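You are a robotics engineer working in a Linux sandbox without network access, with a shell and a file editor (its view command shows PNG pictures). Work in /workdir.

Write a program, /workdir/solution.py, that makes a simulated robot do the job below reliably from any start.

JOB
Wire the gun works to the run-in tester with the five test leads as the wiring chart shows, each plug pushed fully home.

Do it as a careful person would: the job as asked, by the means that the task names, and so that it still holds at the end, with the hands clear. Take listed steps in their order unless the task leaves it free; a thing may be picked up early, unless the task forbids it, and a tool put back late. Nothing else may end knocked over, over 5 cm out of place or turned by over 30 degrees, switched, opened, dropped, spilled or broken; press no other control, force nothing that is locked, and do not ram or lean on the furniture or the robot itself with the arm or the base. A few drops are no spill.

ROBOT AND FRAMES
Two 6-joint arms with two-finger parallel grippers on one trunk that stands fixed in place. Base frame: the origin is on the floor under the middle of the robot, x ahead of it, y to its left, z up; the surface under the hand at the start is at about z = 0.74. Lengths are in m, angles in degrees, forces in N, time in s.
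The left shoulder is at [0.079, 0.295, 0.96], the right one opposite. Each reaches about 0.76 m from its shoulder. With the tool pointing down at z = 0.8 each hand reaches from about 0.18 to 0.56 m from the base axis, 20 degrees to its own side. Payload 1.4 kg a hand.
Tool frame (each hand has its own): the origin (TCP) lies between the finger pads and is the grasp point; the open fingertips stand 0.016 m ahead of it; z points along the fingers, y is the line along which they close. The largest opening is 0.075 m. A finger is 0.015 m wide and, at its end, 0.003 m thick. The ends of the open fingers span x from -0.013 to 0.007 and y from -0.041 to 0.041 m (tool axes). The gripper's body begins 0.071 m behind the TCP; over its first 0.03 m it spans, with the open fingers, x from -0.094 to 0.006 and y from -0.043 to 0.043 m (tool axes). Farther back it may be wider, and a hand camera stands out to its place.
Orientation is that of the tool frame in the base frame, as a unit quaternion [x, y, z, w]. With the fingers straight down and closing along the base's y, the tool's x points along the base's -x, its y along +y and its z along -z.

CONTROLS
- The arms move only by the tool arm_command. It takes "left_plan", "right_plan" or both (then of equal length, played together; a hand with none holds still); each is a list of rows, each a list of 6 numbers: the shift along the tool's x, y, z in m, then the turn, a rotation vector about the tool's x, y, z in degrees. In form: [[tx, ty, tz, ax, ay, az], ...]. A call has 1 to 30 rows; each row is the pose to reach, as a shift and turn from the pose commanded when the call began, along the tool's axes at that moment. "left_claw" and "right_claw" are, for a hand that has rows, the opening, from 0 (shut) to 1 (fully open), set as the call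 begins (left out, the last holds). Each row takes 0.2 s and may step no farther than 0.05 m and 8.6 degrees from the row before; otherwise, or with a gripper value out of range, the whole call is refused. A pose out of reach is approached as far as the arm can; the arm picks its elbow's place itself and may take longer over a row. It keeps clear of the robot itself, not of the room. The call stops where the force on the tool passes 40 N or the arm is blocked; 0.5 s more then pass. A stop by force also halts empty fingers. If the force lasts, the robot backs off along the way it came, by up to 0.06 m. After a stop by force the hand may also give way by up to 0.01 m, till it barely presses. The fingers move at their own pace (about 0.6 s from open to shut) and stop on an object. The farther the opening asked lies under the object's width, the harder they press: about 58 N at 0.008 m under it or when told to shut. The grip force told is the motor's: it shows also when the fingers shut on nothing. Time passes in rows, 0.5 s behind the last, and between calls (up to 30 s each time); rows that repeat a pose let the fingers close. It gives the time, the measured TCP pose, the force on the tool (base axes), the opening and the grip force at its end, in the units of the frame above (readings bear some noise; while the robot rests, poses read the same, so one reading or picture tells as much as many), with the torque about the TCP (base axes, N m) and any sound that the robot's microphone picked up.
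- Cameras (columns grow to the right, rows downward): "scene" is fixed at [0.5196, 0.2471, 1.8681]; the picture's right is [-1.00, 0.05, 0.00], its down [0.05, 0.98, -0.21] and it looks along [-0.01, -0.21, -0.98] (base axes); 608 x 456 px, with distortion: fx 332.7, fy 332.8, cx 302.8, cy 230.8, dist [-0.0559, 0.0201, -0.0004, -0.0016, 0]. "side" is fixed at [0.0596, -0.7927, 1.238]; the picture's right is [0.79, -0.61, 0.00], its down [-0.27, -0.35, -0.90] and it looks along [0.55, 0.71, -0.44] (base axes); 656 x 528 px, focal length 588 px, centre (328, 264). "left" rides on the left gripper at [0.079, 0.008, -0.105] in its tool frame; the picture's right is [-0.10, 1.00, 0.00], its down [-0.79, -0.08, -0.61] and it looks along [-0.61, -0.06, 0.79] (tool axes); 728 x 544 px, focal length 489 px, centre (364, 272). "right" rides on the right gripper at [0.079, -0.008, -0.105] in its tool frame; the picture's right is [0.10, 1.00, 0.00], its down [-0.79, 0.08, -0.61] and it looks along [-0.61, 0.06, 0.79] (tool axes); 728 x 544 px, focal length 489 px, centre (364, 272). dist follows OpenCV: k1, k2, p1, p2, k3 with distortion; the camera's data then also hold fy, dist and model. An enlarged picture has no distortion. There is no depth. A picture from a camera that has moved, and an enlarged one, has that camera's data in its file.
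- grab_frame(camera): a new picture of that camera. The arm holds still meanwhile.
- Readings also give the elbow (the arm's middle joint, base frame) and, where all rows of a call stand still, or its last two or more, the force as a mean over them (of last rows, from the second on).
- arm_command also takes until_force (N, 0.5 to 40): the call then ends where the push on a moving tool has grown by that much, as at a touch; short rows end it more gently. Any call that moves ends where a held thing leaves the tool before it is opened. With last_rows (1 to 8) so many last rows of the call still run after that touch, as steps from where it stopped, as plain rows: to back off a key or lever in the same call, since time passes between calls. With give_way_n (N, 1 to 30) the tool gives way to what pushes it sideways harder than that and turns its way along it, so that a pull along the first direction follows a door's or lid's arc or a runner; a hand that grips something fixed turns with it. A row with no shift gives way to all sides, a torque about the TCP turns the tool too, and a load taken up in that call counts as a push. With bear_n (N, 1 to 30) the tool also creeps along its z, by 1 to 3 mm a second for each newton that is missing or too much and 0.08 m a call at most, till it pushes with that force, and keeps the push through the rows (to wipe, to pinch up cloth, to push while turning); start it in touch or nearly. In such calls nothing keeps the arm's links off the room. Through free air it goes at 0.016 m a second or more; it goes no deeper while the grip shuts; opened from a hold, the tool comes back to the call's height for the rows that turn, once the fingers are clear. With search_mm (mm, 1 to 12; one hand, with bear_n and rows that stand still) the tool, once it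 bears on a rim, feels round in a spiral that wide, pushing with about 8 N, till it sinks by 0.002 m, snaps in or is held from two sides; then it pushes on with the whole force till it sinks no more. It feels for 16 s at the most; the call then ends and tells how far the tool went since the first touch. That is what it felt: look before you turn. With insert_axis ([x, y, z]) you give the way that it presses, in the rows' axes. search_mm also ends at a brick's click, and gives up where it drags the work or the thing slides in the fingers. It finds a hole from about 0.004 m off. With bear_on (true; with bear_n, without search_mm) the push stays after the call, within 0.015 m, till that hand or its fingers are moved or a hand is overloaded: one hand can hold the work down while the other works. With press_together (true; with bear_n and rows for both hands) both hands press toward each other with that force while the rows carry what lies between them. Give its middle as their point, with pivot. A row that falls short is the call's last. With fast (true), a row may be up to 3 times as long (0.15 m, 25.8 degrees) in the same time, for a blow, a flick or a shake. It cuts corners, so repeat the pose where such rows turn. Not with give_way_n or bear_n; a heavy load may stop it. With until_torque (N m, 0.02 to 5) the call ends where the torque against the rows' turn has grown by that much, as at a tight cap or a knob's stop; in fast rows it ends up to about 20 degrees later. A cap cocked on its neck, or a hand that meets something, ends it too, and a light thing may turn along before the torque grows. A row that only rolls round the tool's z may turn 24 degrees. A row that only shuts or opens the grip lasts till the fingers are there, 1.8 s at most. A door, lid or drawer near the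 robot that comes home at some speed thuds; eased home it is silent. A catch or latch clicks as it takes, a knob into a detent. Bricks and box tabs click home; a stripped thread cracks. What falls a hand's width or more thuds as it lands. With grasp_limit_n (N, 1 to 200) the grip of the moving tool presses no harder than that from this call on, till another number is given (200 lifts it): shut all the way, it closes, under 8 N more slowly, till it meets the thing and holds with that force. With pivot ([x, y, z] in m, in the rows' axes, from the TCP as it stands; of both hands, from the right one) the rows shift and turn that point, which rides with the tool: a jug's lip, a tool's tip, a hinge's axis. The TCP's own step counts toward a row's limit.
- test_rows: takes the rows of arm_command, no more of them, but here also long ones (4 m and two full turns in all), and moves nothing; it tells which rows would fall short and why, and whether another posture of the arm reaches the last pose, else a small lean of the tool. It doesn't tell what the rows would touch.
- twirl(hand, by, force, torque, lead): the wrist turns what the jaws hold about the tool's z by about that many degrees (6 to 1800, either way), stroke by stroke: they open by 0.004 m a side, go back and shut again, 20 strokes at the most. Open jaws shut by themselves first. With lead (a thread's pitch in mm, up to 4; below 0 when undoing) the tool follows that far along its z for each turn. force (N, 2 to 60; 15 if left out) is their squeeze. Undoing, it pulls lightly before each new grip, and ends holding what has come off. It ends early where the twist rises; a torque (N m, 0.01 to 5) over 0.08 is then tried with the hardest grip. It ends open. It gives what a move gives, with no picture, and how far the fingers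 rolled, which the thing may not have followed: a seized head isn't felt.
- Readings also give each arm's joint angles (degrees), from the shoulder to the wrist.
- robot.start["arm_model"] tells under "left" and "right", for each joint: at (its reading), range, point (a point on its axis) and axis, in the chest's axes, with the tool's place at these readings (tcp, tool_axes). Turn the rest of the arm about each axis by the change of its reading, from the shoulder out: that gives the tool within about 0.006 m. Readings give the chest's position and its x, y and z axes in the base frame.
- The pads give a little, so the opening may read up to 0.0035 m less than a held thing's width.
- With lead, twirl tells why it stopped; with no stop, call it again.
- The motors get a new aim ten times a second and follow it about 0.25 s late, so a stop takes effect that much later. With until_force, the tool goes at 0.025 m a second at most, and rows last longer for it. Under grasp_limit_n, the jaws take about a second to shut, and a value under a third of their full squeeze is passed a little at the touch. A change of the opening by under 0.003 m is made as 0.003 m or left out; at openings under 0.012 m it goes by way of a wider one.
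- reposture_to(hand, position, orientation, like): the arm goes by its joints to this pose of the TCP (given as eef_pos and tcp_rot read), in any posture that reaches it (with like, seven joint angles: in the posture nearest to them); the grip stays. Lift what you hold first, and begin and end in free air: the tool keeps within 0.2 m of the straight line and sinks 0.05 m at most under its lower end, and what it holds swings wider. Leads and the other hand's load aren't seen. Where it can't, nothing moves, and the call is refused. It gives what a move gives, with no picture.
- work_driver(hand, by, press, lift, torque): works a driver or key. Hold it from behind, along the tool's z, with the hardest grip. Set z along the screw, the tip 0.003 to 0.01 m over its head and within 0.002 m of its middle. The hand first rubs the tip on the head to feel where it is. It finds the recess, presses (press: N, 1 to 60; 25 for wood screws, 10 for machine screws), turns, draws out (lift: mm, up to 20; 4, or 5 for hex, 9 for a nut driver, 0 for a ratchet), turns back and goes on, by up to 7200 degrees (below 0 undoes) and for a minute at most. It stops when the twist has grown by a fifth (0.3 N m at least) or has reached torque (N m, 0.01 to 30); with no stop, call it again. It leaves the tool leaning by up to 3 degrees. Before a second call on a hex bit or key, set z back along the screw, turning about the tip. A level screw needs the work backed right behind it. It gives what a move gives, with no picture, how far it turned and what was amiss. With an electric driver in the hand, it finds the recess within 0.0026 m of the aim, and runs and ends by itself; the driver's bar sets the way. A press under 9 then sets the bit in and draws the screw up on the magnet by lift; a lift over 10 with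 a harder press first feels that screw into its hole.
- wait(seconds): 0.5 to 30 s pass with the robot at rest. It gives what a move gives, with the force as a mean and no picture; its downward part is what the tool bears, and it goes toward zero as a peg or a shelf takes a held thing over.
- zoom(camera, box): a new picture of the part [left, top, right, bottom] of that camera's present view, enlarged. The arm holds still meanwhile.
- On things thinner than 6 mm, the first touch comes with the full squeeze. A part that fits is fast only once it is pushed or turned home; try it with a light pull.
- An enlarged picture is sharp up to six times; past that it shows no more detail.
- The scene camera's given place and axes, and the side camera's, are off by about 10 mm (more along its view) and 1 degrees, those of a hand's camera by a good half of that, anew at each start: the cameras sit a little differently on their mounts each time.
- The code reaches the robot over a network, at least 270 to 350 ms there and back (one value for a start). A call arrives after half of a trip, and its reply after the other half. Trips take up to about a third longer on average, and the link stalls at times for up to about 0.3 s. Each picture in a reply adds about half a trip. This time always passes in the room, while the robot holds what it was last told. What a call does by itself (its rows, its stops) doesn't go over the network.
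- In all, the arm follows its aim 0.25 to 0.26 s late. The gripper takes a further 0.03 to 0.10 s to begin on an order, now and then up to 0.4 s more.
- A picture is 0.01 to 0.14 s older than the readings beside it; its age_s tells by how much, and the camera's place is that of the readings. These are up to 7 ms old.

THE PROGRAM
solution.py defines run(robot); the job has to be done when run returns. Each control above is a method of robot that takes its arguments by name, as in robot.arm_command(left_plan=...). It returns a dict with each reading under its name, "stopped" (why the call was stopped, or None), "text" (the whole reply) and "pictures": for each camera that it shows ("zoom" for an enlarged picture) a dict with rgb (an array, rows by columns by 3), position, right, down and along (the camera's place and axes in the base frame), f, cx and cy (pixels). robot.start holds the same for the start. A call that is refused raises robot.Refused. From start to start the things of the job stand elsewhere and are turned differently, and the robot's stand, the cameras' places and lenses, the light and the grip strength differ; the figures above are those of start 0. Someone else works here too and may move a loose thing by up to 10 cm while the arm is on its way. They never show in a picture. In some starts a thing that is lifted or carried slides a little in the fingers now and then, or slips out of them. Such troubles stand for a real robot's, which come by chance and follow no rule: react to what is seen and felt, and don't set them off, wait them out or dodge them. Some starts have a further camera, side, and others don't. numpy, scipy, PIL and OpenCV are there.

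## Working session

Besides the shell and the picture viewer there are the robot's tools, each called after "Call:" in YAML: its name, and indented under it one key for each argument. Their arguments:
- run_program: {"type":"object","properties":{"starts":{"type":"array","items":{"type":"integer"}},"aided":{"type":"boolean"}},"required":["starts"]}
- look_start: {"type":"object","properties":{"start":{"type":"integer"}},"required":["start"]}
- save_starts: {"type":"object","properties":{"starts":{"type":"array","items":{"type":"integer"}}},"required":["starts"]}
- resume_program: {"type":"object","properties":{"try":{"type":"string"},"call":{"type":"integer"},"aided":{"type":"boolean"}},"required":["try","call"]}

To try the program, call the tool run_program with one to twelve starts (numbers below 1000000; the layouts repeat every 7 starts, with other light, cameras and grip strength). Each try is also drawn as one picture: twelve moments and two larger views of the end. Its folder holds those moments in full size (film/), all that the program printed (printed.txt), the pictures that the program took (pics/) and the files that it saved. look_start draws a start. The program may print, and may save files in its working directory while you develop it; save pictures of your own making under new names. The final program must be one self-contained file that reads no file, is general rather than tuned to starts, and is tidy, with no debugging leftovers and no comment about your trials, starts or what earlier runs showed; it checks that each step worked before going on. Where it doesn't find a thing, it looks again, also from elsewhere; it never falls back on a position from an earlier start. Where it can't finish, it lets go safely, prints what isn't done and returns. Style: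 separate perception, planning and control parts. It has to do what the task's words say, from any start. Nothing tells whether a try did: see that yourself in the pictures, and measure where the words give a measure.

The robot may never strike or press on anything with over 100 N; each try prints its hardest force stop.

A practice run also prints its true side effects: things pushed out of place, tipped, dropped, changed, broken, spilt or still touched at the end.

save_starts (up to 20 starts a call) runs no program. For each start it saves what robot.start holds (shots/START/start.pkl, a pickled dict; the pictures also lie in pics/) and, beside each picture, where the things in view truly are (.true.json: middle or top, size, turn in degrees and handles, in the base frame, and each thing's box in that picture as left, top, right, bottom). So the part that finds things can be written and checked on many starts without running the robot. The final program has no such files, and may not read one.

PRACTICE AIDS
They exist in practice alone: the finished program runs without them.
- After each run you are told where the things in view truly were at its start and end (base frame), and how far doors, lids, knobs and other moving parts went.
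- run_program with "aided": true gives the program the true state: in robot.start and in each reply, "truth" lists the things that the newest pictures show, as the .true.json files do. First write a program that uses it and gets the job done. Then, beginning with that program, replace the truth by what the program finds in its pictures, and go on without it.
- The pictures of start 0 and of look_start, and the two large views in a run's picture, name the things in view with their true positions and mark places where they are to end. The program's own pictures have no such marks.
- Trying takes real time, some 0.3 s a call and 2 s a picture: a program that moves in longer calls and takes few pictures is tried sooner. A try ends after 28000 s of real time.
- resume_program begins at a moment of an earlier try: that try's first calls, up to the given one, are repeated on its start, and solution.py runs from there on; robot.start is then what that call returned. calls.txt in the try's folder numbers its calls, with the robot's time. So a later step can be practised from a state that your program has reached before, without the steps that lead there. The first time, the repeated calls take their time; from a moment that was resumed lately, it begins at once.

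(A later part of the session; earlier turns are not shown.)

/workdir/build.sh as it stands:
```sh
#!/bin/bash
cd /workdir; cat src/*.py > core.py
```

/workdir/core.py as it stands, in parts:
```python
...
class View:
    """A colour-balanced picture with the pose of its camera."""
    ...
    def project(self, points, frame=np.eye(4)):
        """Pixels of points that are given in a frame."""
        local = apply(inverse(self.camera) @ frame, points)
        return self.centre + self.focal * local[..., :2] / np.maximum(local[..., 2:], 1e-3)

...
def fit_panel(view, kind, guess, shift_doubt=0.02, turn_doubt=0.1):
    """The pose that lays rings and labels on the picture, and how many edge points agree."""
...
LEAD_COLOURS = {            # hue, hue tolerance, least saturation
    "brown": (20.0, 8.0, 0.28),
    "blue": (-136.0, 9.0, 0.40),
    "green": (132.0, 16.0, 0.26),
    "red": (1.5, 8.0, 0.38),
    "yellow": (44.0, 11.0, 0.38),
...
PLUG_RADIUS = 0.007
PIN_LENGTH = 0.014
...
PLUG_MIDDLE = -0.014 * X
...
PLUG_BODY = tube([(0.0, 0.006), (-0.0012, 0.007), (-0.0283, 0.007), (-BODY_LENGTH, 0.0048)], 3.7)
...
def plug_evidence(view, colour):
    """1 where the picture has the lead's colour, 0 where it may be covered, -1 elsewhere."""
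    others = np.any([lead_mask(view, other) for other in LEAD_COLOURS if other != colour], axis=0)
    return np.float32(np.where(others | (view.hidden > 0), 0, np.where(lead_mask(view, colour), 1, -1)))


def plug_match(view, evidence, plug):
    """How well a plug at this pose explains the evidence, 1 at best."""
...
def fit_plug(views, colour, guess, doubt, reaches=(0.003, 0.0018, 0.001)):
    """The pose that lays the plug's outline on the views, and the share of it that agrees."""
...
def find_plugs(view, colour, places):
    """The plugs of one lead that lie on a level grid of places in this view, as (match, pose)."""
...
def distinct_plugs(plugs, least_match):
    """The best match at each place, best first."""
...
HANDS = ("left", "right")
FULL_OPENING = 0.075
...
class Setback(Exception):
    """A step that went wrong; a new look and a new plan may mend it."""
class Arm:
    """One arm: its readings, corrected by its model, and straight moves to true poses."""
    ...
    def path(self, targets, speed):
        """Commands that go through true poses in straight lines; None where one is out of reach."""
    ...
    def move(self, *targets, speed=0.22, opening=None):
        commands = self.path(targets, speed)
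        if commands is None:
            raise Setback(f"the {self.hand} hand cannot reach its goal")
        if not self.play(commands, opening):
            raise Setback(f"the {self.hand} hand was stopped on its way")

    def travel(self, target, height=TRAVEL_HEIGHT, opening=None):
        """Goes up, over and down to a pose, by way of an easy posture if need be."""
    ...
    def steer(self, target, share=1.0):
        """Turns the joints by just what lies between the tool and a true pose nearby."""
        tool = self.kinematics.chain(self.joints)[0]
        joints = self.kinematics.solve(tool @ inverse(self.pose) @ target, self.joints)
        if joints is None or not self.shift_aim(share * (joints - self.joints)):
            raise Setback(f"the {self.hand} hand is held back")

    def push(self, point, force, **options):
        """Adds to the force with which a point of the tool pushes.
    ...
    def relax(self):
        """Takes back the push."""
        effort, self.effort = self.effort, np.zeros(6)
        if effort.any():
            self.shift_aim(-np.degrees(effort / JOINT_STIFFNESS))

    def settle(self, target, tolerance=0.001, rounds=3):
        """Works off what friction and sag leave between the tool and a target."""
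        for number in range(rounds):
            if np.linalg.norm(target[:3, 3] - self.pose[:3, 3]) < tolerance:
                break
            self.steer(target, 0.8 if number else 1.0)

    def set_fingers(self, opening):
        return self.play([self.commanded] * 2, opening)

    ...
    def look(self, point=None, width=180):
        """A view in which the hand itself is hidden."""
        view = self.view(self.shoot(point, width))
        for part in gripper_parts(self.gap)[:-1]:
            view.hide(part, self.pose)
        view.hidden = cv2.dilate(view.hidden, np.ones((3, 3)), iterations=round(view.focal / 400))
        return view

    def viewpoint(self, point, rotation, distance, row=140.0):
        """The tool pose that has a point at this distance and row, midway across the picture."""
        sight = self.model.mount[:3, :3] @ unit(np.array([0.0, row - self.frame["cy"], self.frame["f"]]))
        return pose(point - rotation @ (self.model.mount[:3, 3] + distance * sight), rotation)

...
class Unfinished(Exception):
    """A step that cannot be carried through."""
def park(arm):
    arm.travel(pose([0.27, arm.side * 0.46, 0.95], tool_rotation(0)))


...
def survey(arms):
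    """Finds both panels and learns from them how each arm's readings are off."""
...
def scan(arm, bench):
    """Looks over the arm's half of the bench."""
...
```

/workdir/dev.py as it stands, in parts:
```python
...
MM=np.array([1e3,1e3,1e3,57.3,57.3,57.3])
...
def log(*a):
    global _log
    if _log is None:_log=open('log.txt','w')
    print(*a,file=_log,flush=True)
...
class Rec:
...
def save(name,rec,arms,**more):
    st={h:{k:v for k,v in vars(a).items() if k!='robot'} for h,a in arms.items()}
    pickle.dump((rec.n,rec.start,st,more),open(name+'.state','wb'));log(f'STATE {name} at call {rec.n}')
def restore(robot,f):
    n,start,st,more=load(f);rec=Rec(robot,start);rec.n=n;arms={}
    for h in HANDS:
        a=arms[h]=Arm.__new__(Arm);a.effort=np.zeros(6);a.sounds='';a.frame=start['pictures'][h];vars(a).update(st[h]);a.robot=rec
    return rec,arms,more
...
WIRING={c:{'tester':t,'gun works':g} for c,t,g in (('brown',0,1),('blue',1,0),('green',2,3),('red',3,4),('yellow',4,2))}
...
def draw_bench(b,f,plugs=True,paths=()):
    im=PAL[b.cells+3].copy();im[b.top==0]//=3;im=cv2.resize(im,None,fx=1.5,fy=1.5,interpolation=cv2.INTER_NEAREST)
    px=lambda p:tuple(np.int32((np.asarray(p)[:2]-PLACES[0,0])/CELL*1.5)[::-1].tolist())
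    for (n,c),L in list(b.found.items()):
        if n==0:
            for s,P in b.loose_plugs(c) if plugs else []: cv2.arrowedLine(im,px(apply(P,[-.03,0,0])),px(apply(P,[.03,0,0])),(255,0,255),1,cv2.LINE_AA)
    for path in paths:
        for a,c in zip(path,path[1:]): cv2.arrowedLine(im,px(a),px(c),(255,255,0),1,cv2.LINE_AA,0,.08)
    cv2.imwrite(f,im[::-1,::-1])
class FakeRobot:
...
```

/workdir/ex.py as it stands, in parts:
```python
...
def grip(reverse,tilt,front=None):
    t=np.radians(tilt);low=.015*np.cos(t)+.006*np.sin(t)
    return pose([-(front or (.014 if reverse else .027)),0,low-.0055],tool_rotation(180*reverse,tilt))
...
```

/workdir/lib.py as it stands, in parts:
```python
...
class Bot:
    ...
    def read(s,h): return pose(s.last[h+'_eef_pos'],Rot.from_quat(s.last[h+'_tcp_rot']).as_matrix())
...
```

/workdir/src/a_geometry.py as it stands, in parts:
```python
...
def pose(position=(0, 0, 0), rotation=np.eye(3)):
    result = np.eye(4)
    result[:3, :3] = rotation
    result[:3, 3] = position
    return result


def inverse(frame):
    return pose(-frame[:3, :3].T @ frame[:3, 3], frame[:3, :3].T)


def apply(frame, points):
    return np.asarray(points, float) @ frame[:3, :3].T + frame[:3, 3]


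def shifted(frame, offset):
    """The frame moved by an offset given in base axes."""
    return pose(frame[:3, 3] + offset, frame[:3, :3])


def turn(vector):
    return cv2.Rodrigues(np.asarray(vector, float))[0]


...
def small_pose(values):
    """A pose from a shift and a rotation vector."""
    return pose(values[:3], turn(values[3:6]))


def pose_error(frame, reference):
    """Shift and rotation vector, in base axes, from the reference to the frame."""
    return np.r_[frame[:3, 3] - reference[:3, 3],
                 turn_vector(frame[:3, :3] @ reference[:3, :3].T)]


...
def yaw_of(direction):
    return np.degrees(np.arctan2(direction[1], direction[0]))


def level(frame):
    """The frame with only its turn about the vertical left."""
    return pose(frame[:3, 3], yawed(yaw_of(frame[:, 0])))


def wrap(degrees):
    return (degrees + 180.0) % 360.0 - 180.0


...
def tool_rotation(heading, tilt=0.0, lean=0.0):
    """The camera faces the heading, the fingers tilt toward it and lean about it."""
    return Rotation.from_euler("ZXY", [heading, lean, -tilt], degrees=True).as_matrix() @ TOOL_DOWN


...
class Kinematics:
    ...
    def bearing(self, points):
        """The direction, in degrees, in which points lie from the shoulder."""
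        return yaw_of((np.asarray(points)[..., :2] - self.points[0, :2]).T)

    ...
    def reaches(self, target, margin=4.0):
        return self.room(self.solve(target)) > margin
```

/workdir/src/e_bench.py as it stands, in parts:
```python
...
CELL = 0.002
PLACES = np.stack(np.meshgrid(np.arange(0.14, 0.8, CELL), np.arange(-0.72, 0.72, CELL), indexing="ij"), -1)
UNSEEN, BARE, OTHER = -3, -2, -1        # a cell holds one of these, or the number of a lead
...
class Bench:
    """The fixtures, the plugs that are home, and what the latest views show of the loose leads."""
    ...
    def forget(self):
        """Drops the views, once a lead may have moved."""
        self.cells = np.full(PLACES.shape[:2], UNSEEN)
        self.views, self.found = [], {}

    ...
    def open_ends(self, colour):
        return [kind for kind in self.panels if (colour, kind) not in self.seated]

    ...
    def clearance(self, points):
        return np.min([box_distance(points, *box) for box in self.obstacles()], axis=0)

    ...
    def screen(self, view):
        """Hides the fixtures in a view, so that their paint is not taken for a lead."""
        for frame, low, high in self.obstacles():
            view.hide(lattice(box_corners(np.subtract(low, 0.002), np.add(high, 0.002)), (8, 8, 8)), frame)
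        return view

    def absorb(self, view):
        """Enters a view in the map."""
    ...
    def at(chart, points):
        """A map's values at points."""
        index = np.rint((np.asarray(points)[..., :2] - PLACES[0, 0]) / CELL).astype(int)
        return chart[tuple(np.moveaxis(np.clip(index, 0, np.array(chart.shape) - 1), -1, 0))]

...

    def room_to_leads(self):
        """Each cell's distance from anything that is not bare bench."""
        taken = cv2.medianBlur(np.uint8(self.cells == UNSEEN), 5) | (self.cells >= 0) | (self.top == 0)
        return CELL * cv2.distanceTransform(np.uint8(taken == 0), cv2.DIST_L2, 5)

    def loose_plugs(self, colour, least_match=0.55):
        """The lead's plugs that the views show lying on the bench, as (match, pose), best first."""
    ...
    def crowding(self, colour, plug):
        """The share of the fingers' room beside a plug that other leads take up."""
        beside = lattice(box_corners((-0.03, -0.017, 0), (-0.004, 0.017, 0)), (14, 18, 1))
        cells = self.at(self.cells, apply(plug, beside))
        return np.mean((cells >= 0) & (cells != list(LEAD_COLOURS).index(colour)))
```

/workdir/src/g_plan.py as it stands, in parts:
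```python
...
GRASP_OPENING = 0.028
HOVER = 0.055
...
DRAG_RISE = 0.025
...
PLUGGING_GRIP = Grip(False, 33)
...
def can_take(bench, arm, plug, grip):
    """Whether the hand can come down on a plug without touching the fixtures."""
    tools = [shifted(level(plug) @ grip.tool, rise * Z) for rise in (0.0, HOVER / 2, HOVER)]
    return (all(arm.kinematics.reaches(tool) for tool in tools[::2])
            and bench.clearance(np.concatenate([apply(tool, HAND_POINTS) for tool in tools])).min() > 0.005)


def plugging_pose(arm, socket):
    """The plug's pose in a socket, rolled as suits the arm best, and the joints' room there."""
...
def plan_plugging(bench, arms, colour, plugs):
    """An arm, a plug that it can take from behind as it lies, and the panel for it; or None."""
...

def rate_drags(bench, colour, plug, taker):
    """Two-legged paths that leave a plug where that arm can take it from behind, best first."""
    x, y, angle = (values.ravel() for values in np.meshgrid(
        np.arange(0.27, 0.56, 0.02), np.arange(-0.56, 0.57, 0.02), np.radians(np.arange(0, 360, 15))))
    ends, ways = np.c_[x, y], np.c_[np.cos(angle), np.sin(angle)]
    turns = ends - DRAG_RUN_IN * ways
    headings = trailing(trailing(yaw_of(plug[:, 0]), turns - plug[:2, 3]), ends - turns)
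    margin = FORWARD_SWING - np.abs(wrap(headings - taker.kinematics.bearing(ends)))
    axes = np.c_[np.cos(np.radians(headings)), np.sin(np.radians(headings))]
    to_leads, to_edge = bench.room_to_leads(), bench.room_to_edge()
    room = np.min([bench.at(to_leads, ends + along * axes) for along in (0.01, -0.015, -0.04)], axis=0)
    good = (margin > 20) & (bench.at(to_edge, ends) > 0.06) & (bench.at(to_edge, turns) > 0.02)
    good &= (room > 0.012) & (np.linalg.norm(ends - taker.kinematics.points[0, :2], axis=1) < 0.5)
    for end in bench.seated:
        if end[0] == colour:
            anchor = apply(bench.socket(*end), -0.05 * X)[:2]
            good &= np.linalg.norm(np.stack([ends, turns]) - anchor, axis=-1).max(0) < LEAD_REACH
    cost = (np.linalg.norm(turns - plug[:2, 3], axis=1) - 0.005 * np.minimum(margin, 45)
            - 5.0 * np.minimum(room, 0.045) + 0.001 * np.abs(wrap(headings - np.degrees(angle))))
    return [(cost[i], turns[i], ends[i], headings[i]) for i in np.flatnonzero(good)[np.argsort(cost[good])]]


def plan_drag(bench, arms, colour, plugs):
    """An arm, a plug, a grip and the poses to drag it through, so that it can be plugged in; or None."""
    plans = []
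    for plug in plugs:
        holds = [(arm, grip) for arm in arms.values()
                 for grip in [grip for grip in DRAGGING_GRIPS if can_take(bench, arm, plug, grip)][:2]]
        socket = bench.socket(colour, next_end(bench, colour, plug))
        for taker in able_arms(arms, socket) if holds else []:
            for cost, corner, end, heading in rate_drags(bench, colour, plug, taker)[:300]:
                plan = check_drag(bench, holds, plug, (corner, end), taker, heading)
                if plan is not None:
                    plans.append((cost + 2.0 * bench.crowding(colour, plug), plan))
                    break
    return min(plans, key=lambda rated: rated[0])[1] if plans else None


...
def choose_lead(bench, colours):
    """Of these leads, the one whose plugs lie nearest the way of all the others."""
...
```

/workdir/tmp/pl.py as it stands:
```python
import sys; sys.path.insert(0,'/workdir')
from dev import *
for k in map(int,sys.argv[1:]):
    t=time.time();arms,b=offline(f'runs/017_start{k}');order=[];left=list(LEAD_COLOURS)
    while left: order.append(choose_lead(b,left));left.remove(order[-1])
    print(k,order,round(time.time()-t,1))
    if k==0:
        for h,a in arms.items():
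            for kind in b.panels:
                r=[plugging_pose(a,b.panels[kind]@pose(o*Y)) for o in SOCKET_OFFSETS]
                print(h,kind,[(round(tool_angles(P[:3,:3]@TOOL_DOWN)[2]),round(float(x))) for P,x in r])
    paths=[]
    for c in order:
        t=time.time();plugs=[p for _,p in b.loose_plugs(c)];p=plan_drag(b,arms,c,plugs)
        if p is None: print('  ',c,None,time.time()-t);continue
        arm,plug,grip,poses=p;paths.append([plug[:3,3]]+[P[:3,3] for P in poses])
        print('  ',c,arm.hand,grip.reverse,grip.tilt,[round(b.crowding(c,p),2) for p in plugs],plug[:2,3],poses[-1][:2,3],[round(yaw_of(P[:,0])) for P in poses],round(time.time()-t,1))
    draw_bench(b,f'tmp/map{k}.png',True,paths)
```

View /workdir/tmp/a.png

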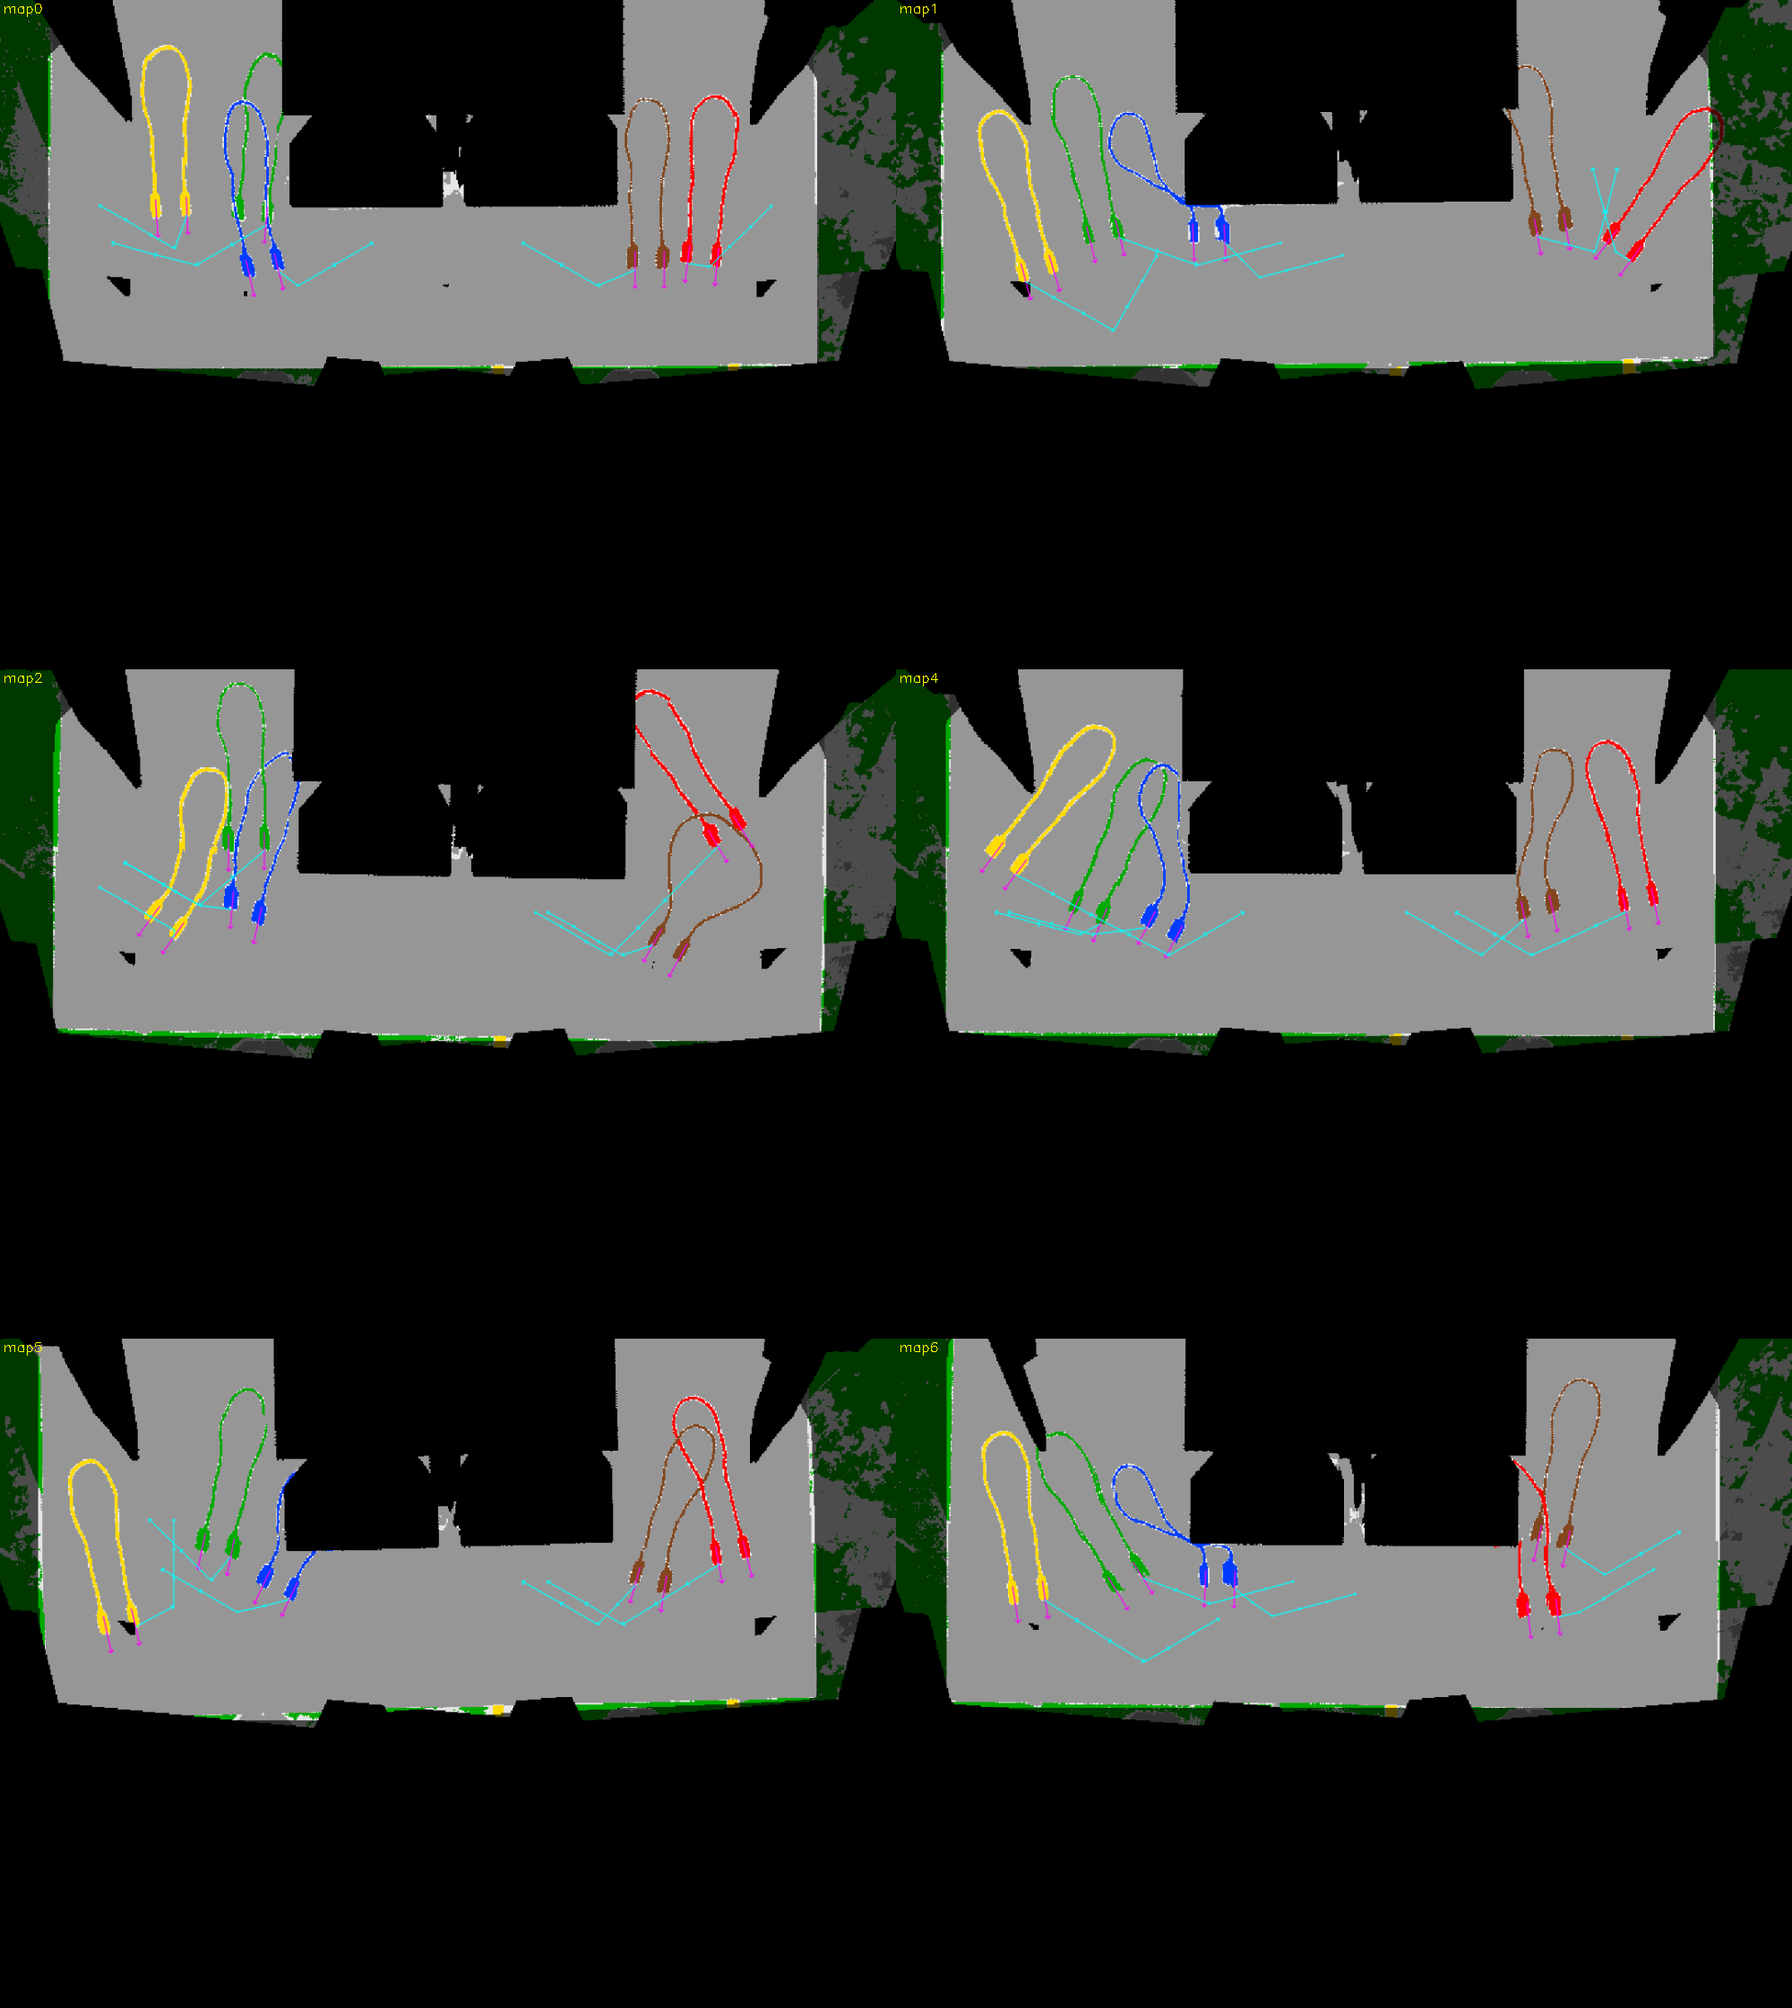

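```bash
cd /workdir && export OMP_NUM_THREADS=1 && python3 - <<'E'
s=open('src/g_plan.py').read()
s=s.replace('''def rate_drags(bench, colour, plug, taker):''','''def rate_drags(bench, colour, plug, socket, taker):''')
s=s.replace('''    cost = (np.linalg.norm(turns - plug[:2, 3], axis=1) - 0.005 * np.minimum(margin, 45)
            - 5.0 * np.minimum(room, 0.045) + 0.001 * np.abs(wrap(headings - np.degrees(angle))))
''','''    crossed = bench.at(bench.room_to_leads(colour), np.linspace(plug[:2, 3], ends, 20)) < 0.015
    cost = (np.linalg.norm(turns - plug[:2, 3], axis=1) + 0.7 * np.linalg.norm(ends - socket[:2, 3], axis=1)
            - 0.005 * np.minimum(margin, 45) - 5.0 * np.minimum(room, 0.045) + 0.3 * crossed.mean(0)
            + 0.001 * np.abs(wrap(headings - np.degrees(angle))))
''')
s=s.replace("rate_drags(bench, colour, plug, taker)[:300]","rate_drags(bench, colour, plug, socket, taker)[:300]")
s=s.replace('''    good &= (room > 0.012) & (np''','''    good &= bench.clearance(np.c_[ends, np.full(len(ends), plug[2, 3])]) > 0.05
    good &= (room > 0.012) & (np''')
open('src/g_plan.py','w').write(s)
s=open('src/e_bench.py').read()
s=s.replace('''    def room_to_leads(self):
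        """Each cell's distance from anything that is not bare bench."""
        taken = cv2.medianBlur(np.uint8(self.cells == UNSEEN), 5) | (self.cells >= 0) | (self.top == 0)
''','''    def leads(self, besides=None):
        """The cells that the leads lie on."""
        return np.isin(self.cells, [number for number, colour in enumerate(LEAD_COLOURS) if colour != besides])

    def room_to_leads(self, besides=None):
        """Each cell's distance from the leads and from what is unknown."""
        taken = cv2.medianBlur(np.uint8(self.cells == UNSEEN), 5) | self.leads(besides) | (self.top == 0)
''')
s=s.replace('''        cells = self.at(self.cells, apply(plug, beside))
        return np.mean((cells >= 0) & (cells != list(LEAD_COLOURS).index(colour)))
''','''        return self.at(self.leads(colour), apply(plug, beside)).mean()
''')
open('src/e_bench.py','w').write(s)
s=open('dev.py').read()
s=s.replace("cv2.imwrite(f,im[::-1,::-1])","cv2.imwrite(f,im[::-1,::-1][:470,40:-40])")
open('dev.py','w').write(s)
E
cat > src/j_skills.py <<'E'

# =============================================================================
# Control: handling a plug
# =============================================================================

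PLUG_GAPS = (0.0105, 0.0145)        # the fingers' opening with nothing but a plug between them
PIN_TIP = pose(PIN_LENGTH * X)
AIM_OFFSETS = ((0, 0), (0, 0.0015), (0, -0.0015), (0.0015, 0), (-0.0015, 0), (0, 0.003), (0, -0.003))


def note(*words):
    pass


def sight_plug(arm, bench, colour, plug):
    """The lying plug's pose from a new look, which shows whether it is still there."""
    middle = apply(plug, PLUG_MIDDLE)
    places = bench.places(PLUG_RADIUS)
    row, column = np.rint((middle[:2] - PLACES[0, 0]) / CELL).astype(int)
    nearby = places[max(row - 35, 0):row + 36, max(column - 35, 0):column + 36]
    for _, seen in distinct_plugs(find_plugs(bench.screen(arm.look()), colour, nearby), 0.5):
        if np.linalg.norm(apply(seen, PLUG_MIDDLE) - middle) < 0.025:
            return seen
    raise Setback(f"the {colour} plug is no longer where it was")


def zoom_on_plug(arm, colour, plug, doubt, reaches=(0.003, 0.0018, 0.001)):
    """A plug's pose, close to a guess, from an enlarged picture."""
    camera = View(arm.frame, arm.pose @ arm.model.mount, 1.0)
    extent = np.ptp(camera.project(PLUG_BODY, plug), axis=0).max()
    view = arm.look(apply(plug, PLUG_MIDDLE), max(1.35 * extent + 70, 170))
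    seen, agreeing = fit_plug([view], colour, plug, doubt, reaches)
    note("zoom", round(agreeing, 2), pose_error(inverse(plug) @ seen, np.eye(4)))
    if agreeing < 0.3:
        raise Setback(f"the {colour} plug cannot be made out")
    return seen


class Handling:
    """One hand's work on one plug. `hold` is the plug's pose in the tool's frame while it is held."""

    def __init__(self, arm, bench, colour):
        self.arm, self.bench, self.colour = arm, bench, colour
        self.hold = self.origin = None

    @property
    def plug(self):
        return self.arm.pose @ self.hold

    def tool(self, plug):
        """The tool's pose that has the held plug at this pose."""
        return plug @ inverse(self.hold)

    def check_hold(self):
        if not PLUG_GAPS[0] < self.arm.gap < PLUG_GAPS[1]:
            self.hold = None
            raise Setback(f"the {self.colour} plug is not properly between the fingers")

    def take(self, plug, grip):
        """Comes down on a lying plug, looking again on the way, and shuts the fingers on it."""
        arm = self.arm
        arm.travel(shifted(level(plug) @ grip.tool, HOVER * Z), opening=0.05)
        plug = sight_plug(arm, self.bench, self.colour, plug)
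        if not can_take(self.bench, arm, plug, grip):
            raise Setback(f"the {self.colour} plug has moved out of reach")
        above = shifted(level(plug) @ grip.tool, 0.025 * Z)
        arm.move(above, opening=GRASP_OPENING)
        arm.settle(above, 0.003)
        plug = zoom_on_plug(arm, self.colour, plug, (0.004, 0.004, 0.003, 0.02, 0.03, 0.05))
        arm.steer(shifted(level(plug) @ grip.tool, 0.003 * Z))
        arm.settle(level(plug) @ grip.tool, 0.0012)
        if grip is PLUGGING_GRIP:
            plug = zoom_on_plug(arm, self.colour, plug, (0.002, 0.002, 0.001, 0.02, 0.02, 0.03))
            arm.settle(level(plug) @ grip.tool, 0.002)
        self.origin = plug
        self.grasp(plug, grip)

    def grasp(self, plug, grip):
        """Shuts the fingers, which centre the plug and square it to their pads."""
        self.arm.set_fingers(0.0)
        off = pose_error(inverse(self.arm.pose @ inverse(grip.tool)) @ plug, np.eye(4))
        note("grasp", off)
        self.hold = inverse(grip.tool) @ small_pose(off * [1, 0, 1, 0, 1, 0])
        self.check_hold()

    def drag(self, poses):
        """Lifts the plug a little and draws it through these poses."""
        self.arm.move(shifted(self.arm.pose, DRAG_RISE * Z), *map(self.tool, poses), speed=0.12)
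        self.check_hold()

    def put_down(self):
        """Lays the plug on the bench below and leaves it there."""
        lying = level(self.plug)
        lying[2, 3] = self.bench.height + PLUG_RADIUS
        self.arm.move(self.tool(shifted(lying, 0.015 * Z)))
        self.arm.steer(self.tool(lying))
        self.arm.settle(self.tool(lying), 0.002, 1)
        self.let_go(HOVER * Z)
        return lying

    def let_go(self, way):
        self.hold = None
        self.arm.set_fingers(GRASP_OPENING)
        self.arm.move(shifted(self.arm.pose, way))

    def plug_in(self, kind):
        """Carries the plug round to its socket, guides the pin in and pushes it home."""
        arm = self.arm
        home, _ = plugging_pose(arm, self.bench.socket(self.colour, kind))
        self.measure_hold()
        arm.travel(self.tool(shifted(home @ pose(-0.06 * X), 0.012 * Z)))
        self.check_hold()
        arm.move(self.tool(shifted(home @ pose(-0.036 * X), 0.006 * Z)))
        for offset in AIM_OFFSETS:
            home = self.line_up(kind, home)
            if self.enter(kind, home, np.array([0, *offset])):
                self.press_home(kind, home)
                return
        raise Setback(f"the {self.colour} plug would not go into the {kind}")

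    def measure_hold(self):
        seen = zoom_on_plug(self.arm, self.colour, self.plug, (0.001, 0.0005, 0.001, 0.01, 0.02, 0.01))
        self.hold = inverse(self.arm.pose) @ seen

    def measure_home(self, kind, home):
        """The plug's place in its socket as the hand's camera sees it now."""
        socket = self.bench.socket(self.colour, kind)
        known = self.bench.panels[kind]
        expected = pose(home[:3, 3], socket[:3, :3]) @ inverse(socket) @ known
        panel, agreeing = fit_panel(self.arm.look(), kind, expected, 0.004, 0.02)
        note("panel", agreeing, pose_error(panel, known))
        if agreeing < 60:
            raise Setback(f"the {kind} cannot be made out")
        return pose(apply(panel @ inverse(known), socket[:3, 3]), home[:3, :3])

    def sight_line(self, home):
        """The way from the camera to the socket, as long as goes with a unit of depth."""
        way = home[:3, 3] - (self.arm.pose @ self.arm.model.mount)[:3, 3]
        return way / (way @ home[:3, 0])

    def tip_error(self, home):
        """Where the pin's tip is from the socket's mouth, and how it is turned."""
        return pose_error(self.plug @ PIN_TIP, home)

    def line_up(self, kind, home):
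        """Brings the pin's tip in front of its socket, on the camera's line of sight to it."""
        for distance, tolerance in ((0.014, 0.002), (0.006, 0.0006)):
            self.arm.settle(self.tool(shifted(home, -distance * self.sight_line(home)) @ inverse(PIN_TIP)),
                            tolerance)
            self.check_hold()
            home = self.measure_home(kind, home)
            self.measure_hold()
            note("tip", self.tip_error(home))
        return home

    def enter(self, kind, home, offset):
        """Creeps along the line of sight, so that an error in distance does no harm; True once in."""
        arm, axis = self.arm, home[:3, 0]
        sight = self.sight_line(home)
        for _ in range(12):
            error = self.tip_error(home)[:3] - offset
            depth = error @ axis
            if depth > 0.003:
                break
            aside = error - min(depth, 0) * sight - max(depth, 0) * axis
            advance = 0.002 if depth > -0.003 or np.linalg.norm(aside) < 0.0012 else 0.0
            step = advance * (sight if depth < -0.001 else axis) - (0.7 if depth < 0 else 0.3) * aside
            arm.steer(shifted(arm.pose, step))
            note("tip", self.tip_error(home))
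        arm.push(apply(self.hold, PIN_LENGTH * X), 7.0 * axis)
        error = self.tip_error(self.measure_home(kind, home))
        note("entered", error)
        if error[:3] @ axis > 0.004:
            return True
        arm.relax()
        arm.steer(shifted(arm.pose, -0.012 * axis))
        return False

    def press_home(self, kind, home):
        """Pushes harder and harder until the plug snaps in, then lets go of it."""
        arm, axis = self.arm, home[:3, 0]
        arm.sounds, pushing = "", 7.0
        for force in (13.0, 17.0, 21.0, 25.0):
            free = arm.push(apply(self.hold, PIN_LENGTH * X), (force - pushing) * axis, pace=1.0, rest=3,
                            bear_n=force, insert_axis=(arm.commanded[:3, :3].T @ axis).tolist())
            pushing = force
            note("pressed", self.tip_error(home))
            if "snap" in arm.sounds or not free:
                break
        arm.relax()
        note("relaxed", self.tip_error(home))
        self.hold = None
        arm.set_fingers(GRASP_OPENING)
        arm.commanded = pose(arm.read[:3, 3], arm.commanded[:3, :3])
        arm.move(shifted(arm.pose, 0.04 * Z - 0.025 * axis))

    def give_up(self):
        """Leaves a plug that is still held where it was taken from, and clears the bench."""
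        arm = self.arm
        arm.relax()
        if self.hold is not None:
            arm.move(arm.pose @ self.hold @ pose(-0.03 * X) @ inverse(self.hold))
            arm.travel(self.tool(shifted(level(self.origin), DRAG_RISE * Z)))
            self.put_down()
        else:
            self.let_go(0.03 * Z)


def measure_gap(arm, bench, colour, kind):
    """How far a plug stands out from its socket, seen from above; None where there is none."""
    socket = bench.socket(colour, kind)
    heading = np.clip(arm.kinematics.bearing(socket[:3, 3]), -30, 30)
    arm.travel(arm.viewpoint(apply(socket, PLUG_MIDDLE), tool_rotation(heading, 15), 0.22, 150), opening=FULL_OPENING)
    panel, agreeing = fit_panel(arm.look(), kind, bench.panels[kind], 0.004, 0.02)
    socket = panel @ inverse(bench.panels[kind]) @ socket
    view = arm.look(apply(socket, PLUG_MIDDLE), 200)
    evidence = plug_evidence(view, colour)
    plugs = [socket @ pose(-gap * X, turn(np.radians(roll) * X))
             for gap in np.arange(0, 0.012, 0.002) for roll in range(-45, 45, 15)]
    rough = max(plugs, key=lambda plug: plug_match(view, evidence, plug))
    plug, share = fit_plug([view], colour, rough, (0.003, 0.0004, 0.0004, 0.2, 0.02, 0.02))
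    note("gap", agreeing, round(share, 2), round(plug_match(view, evidence, plug), 2), pose_error(inverse(socket) @ plug, np.eye(4)))
    return -(inverse(socket) @ plug)[0, 3] if share > 0.3 else None
E
cat > src/k_job.py <<'E'

# =============================================================================
# Control: the job
# =============================================================================

MOST_STEPS = 12             # for one lead


class Job:
    def __init__(self, arms, bench):
        self.arms, self.bench = arms, bench
        self.active = None

    def use(self, arm):
        """Parks the other arm, so that this one has the bench to itself."""
        if self.active not in (None, arm):
            park(self.active)
        self.active = arm
        return arm

    def look_round(self):
        """Scans the bench, a half at a time."""
        for arm in sorted(self.arms.values(), key=lambda arm: arm is not self.active):
            scan(self.use(arm), self.bench)
            yield

    def glance(self, plug):
        """Looks at a plug that the active hand has just laid down."""
        arm, middle = self.active, apply(plug, PLUG_MIDDLE)
        rotation = tool_rotation(arm.kinematics.bearing(middle), 0)
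        for distance in (0.28, 0.24):
            target = arm.viewpoint(middle, rotation, distance, 170)
            if arm.kinematics.reaches(target):
                arm.travel(target, opening=FULL_OPENING)
                self.bench.absorb(arm.look())
                return

    def attempt(self, arm, colour, work):
        """Does a piece of work on a plug, and leaves things tidy where it goes wrong."""
        handling = Handling(self.use(arm), self.bench, colour)
        try:
            work(handling)
        except Setback as setback:
            print(f"Trying again, as {setback}.")
            self.bench.forget()
            handling.give_up()

    def plug_in(self, colour, arm, plug, kind):
        def work(handling):
            handling.take(plug, PLUGGING_GRIP)
            self.bench.forget()
            handling.plug_in(kind)
            gap = measure_gap(arm, self.bench, colour, kind)
            self.bench.seated.add((colour, kind))

        self.attempt(arm, colour, work)

    def drag(self, colour, arm, plug, grip, poses):
        def work(handling):
            handling.take(plug, grip)
            self.bench.forget()
            handling.drag(poses)
            self.glance(handling.put_down())

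        self.attempt(arm, colour, work)

    def advance(self, colour):
        """Takes the next step with a lead, looking round as far as it takes to find one."""
        bench, looks = self.bench, self.look_round()
        while True:
            plugs = [plug for _, plug in bench.loose_plugs(colour)]
            plan = plan_plugging(bench, self.arms, colour, plugs)
            if plan is not None:
                return self.plug_in(colour, *plan)
            plan = plan_drag(bench, self.arms, colour, plugs) if len(bench.views) > 3 else None
            if plan is not None:
                return self.drag(colour, *plan)
            if next(looks, True):
                raise Unfinished(f"no plug of the {colour} lead can be taken")

    def wire(self):
        bench = self.bench
        waiting = [colour for colour in bench.wiring if bench.open_ends(colour)]
        while waiting:
            begun = [colour for colour in waiting if len(bench.open_ends(colour)) == 1]
            if not begun and not bench.views:
                list(self.look_round())
            colour = choose_lead(bench, begun or waiting)
            waiting.remove(colour)
            try:
                for _ in range(MOST_STEPS):
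                    if bench.open_ends(colour):
                        self.advance(colour)
            except Unfinished as reason:
                print(f"Left for later, as {reason}.")
E
./build.sh
cat >> dev.py <<'E'
def fmt(w):
    return (np.asarray(w)*MM).round(1) if isinstance(w,np.ndarray) and w.shape==(6,) else w
core.note=lambda *w:log('    >',*map(fmt,w))
core.print=lambda *w:(log('PRINT',*w),print(*w))
def hook(name):
    f=getattr(Job,name)
    def g(s,colour,arm,plug,*a):
        rec=arm.robot;tag=f's{rec.n}'
        save(tag,rec,s.arms,panels=s.bench.panels,seated=s.bench.seated,top=s.bench.top,active=s.active and s.active.hand)
        log('STEP',name,colour,arm.hand,plug[:2,3],round(yaw_of(plug[:,0])),*((a[0].reverse,a[0].tilt,'->',a[1][-1][:2,3],[round(yaw_of(P[:,0])) for P in a[1]]) if name=='drag' else a),'t',rec.last['time_s'])
        draw_bench(s.bench,f'map{rec.n:04d}.png',True,[[plug[:3,3]]+[P[:3,3] for P in a[1]]] if name=='drag' else ())
        if rec.n>rec.limit: raise KeyboardInterrupt
        return f(s,colour,arm,plug,*a)
    setattr(Job,name,g)
hook('plug_in');hook('drag')
def main(robot,state=None,limit=5000):
    try:
        if state:
            rec,arms,m=restore(robot,state);b=Bench(m['panels'],WIRING);b.seated=m.get('seated',set());b.top=m.get('top',b.top)
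        else:
            rec=Rec(robot);arms={h:Arm(rec,h) for h in HANDS};m={};b=Bench(survey(arms),WIRING);save('survey',rec,arms,panels=b.panels)
        rec.limit=limit;job=Job(arms,b);job.active=arms.get(m.get('active'));job.wire()
        if job.active: park(job.active)
        log('END',sorted(b.seated))
    except BaseException: log(traceback.format_exc())
E
sed -i 's/for s,P in b.loose_plugs(c) if plugs else \[\]:/for s,P in list(b.loose_plugs(c)) if plugs else []:/' dev.py
cat > solution.py <<'E'
import sys; sys.path.insert(0,'/workdir')
from dev import *
def run(robot): main(robot,'/workdir/runs/017_start0/survey.state',200)
E
python3 tmp/pl.py 0 2 | sed 's/np.float64//g'
```

```text
0 ['blue', 'brown', 'red', 'yellow', 'green'] 4.8
left gun works [(0, 40), (0, 22), (-10, 20), (-20, 18), (-30, 15)]
left tester [(0, 48), (0, 52), (0, 57), (0, 63), (0, 59)]
right gun works [(0, 62), (0, 61), (0, 55), (0, 50), (0, 47)]
right tester [(25, 18), (15, 21), (5, 22), (0, 32), (0, 47)]
   blue left True 5 [(0.0), (0.0)] [0.3525 0.318 ] [0.41 0.14] [-136, -107, -94, -99] 0.6
   brown right True 5 [(0.0), (0.0)] [ 0.3663 -0.3   ] [ 0.41 -0.12] [146, 103, 101] 0.6
   red right True 5 [(0.0), (0.0)] [ 0.3762 -0.3843] [ 0.47 -0.52] [-162, -130, -100, -102] 0.6
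   yellow left True 5 [(0.0), (0.0)] [0.4533 0.4192] [0.39 0.08] [-148, -132, -124, -120, -101, -103, -108] 0.6
   green left True 15 [(0.08)] [0.4381 0.2922] [0.41 0.1 ] [-164, -154, -121, -100, -104] 0.3
2 ['brown', 'blue', 'yellow', 'green', 'red'] 4.4
   brown right True 5 [(0.0), (0.0)] [ 0.3562 -0.329 ] [ 0.41 -0.16] [132, 104, 91, 96] 0.6
   blue left True 5 [(0.0), (0.0)] [0.3884 0.3057] [0.41 0.12] [-170, -154, -122, -97, -101] 0.6
   yellow left True 5 [(0.0), (0.0)] [0.3678 0.442 ] [0.37 0.12] [-172, -137, -117, -99, -98, -104] 0.5
   green left True 5 [(0.0), (0.2)] [0.508  0.2955] [0.41 0.12] [-171, -166, -164, -131, -103, -101] 9.9
   red right True 5 [(0.0), (0.14)] [ 0.5158 -0.4337] [ 0.41 -0.2 ] [179, 162, 154, 150, 117, 89, 90] 11.9
```

Call:
resume_program:
  try: "017_start0"
  call: 56

```text
start 0: the program ran to its end; ended at 357 s after 157 calls; force stops 0; side effects: none; picture: runs/018_start0/film.png
truly, at the start (base frame, m): brown test lead middle [0.541, -0.326, 0.743]; brown plug middle [0.388, -0.349, 0.747], turned 36.0 degrees; brown plug middle [0.388, -0.301, 0.747], turned 40.0 degrees; blue test lead middle [0.532, 0.314, 0.749]; blue plug middle [0.389, 0.269, 0.747], turned 49.0 degrees; blue plug middle [0.378, 0.316, 0.747], turned 11.0 degrees; green test lead middle [0.62, 0.291, 0.743]; green plug middle [0.465, 0.284, 0.747], turned 59.0 degrees; green plug middle [0.471, 0.332, 0.747], turned 52.0 degrees; red test lead middle [0.546, -0.43, 0.743]; red plug middle [0.392, -0.436, 0.747], turned -27.0 degrees; red plug middle [0.397, -0.388, 0.747], turned -69.0 degrees; yellow test lead middle [0.63, 0.448, 0.743]; yellow plug middle [0.48, 0.416, 0.747], turned 3.0 degrees; yellow plug middle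 [0.477, 0.464, 0.747], turned -59.0 degrees; wiring chart middle [0.692, 0.004, 0.907], turned -89.0 degrees
truly, at the end (base frame, m): brown test lead middle [0.515, -0.3, 0.743]; brown plug middle [0.386, -0.35, 0.747], turned 45.0 degrees; brown plug middle [0.42, -0.144, 0.747], turned 27.0 degrees; blue test lead middle [0.403, 0.116, 0.753]; blue plug middle [0.473, 0.106, 0.747], turned -177.0 degrees; blue plug middle [0.467, -0.067, 0.776], turned 117.0 degrees; green test lead middle [0.598, 0.282, 0.743]; green plug middle [0.436, 0.219, 0.747], turned 119.0 degrees; green plug middle [0.471, 0.332, 0.747], turned -13.0 degrees; red test lead middle [0.546, -0.43, 0.743]; red plug middle [0.392, -0.436, 0.747], turned -27.0 degrees; red plug middle [0.397, -0.388, 0.747], turned -69.0 degrees; yellow test lead middle [0.63, 0.448, 0.743]; yellow plug middle [0.48, 0.416, 0.747], turned 3.0 degrees; yellow plug middle [0.477, 0.464, 0.747], turned -59.0 degrees; wiring chart middle [0.692, 0.004, 0.907], turned -89.0 degrees
Left for later, as no plug of the blue lead can be taken.
Trying again, as the brown plug has moved out of reach.
```

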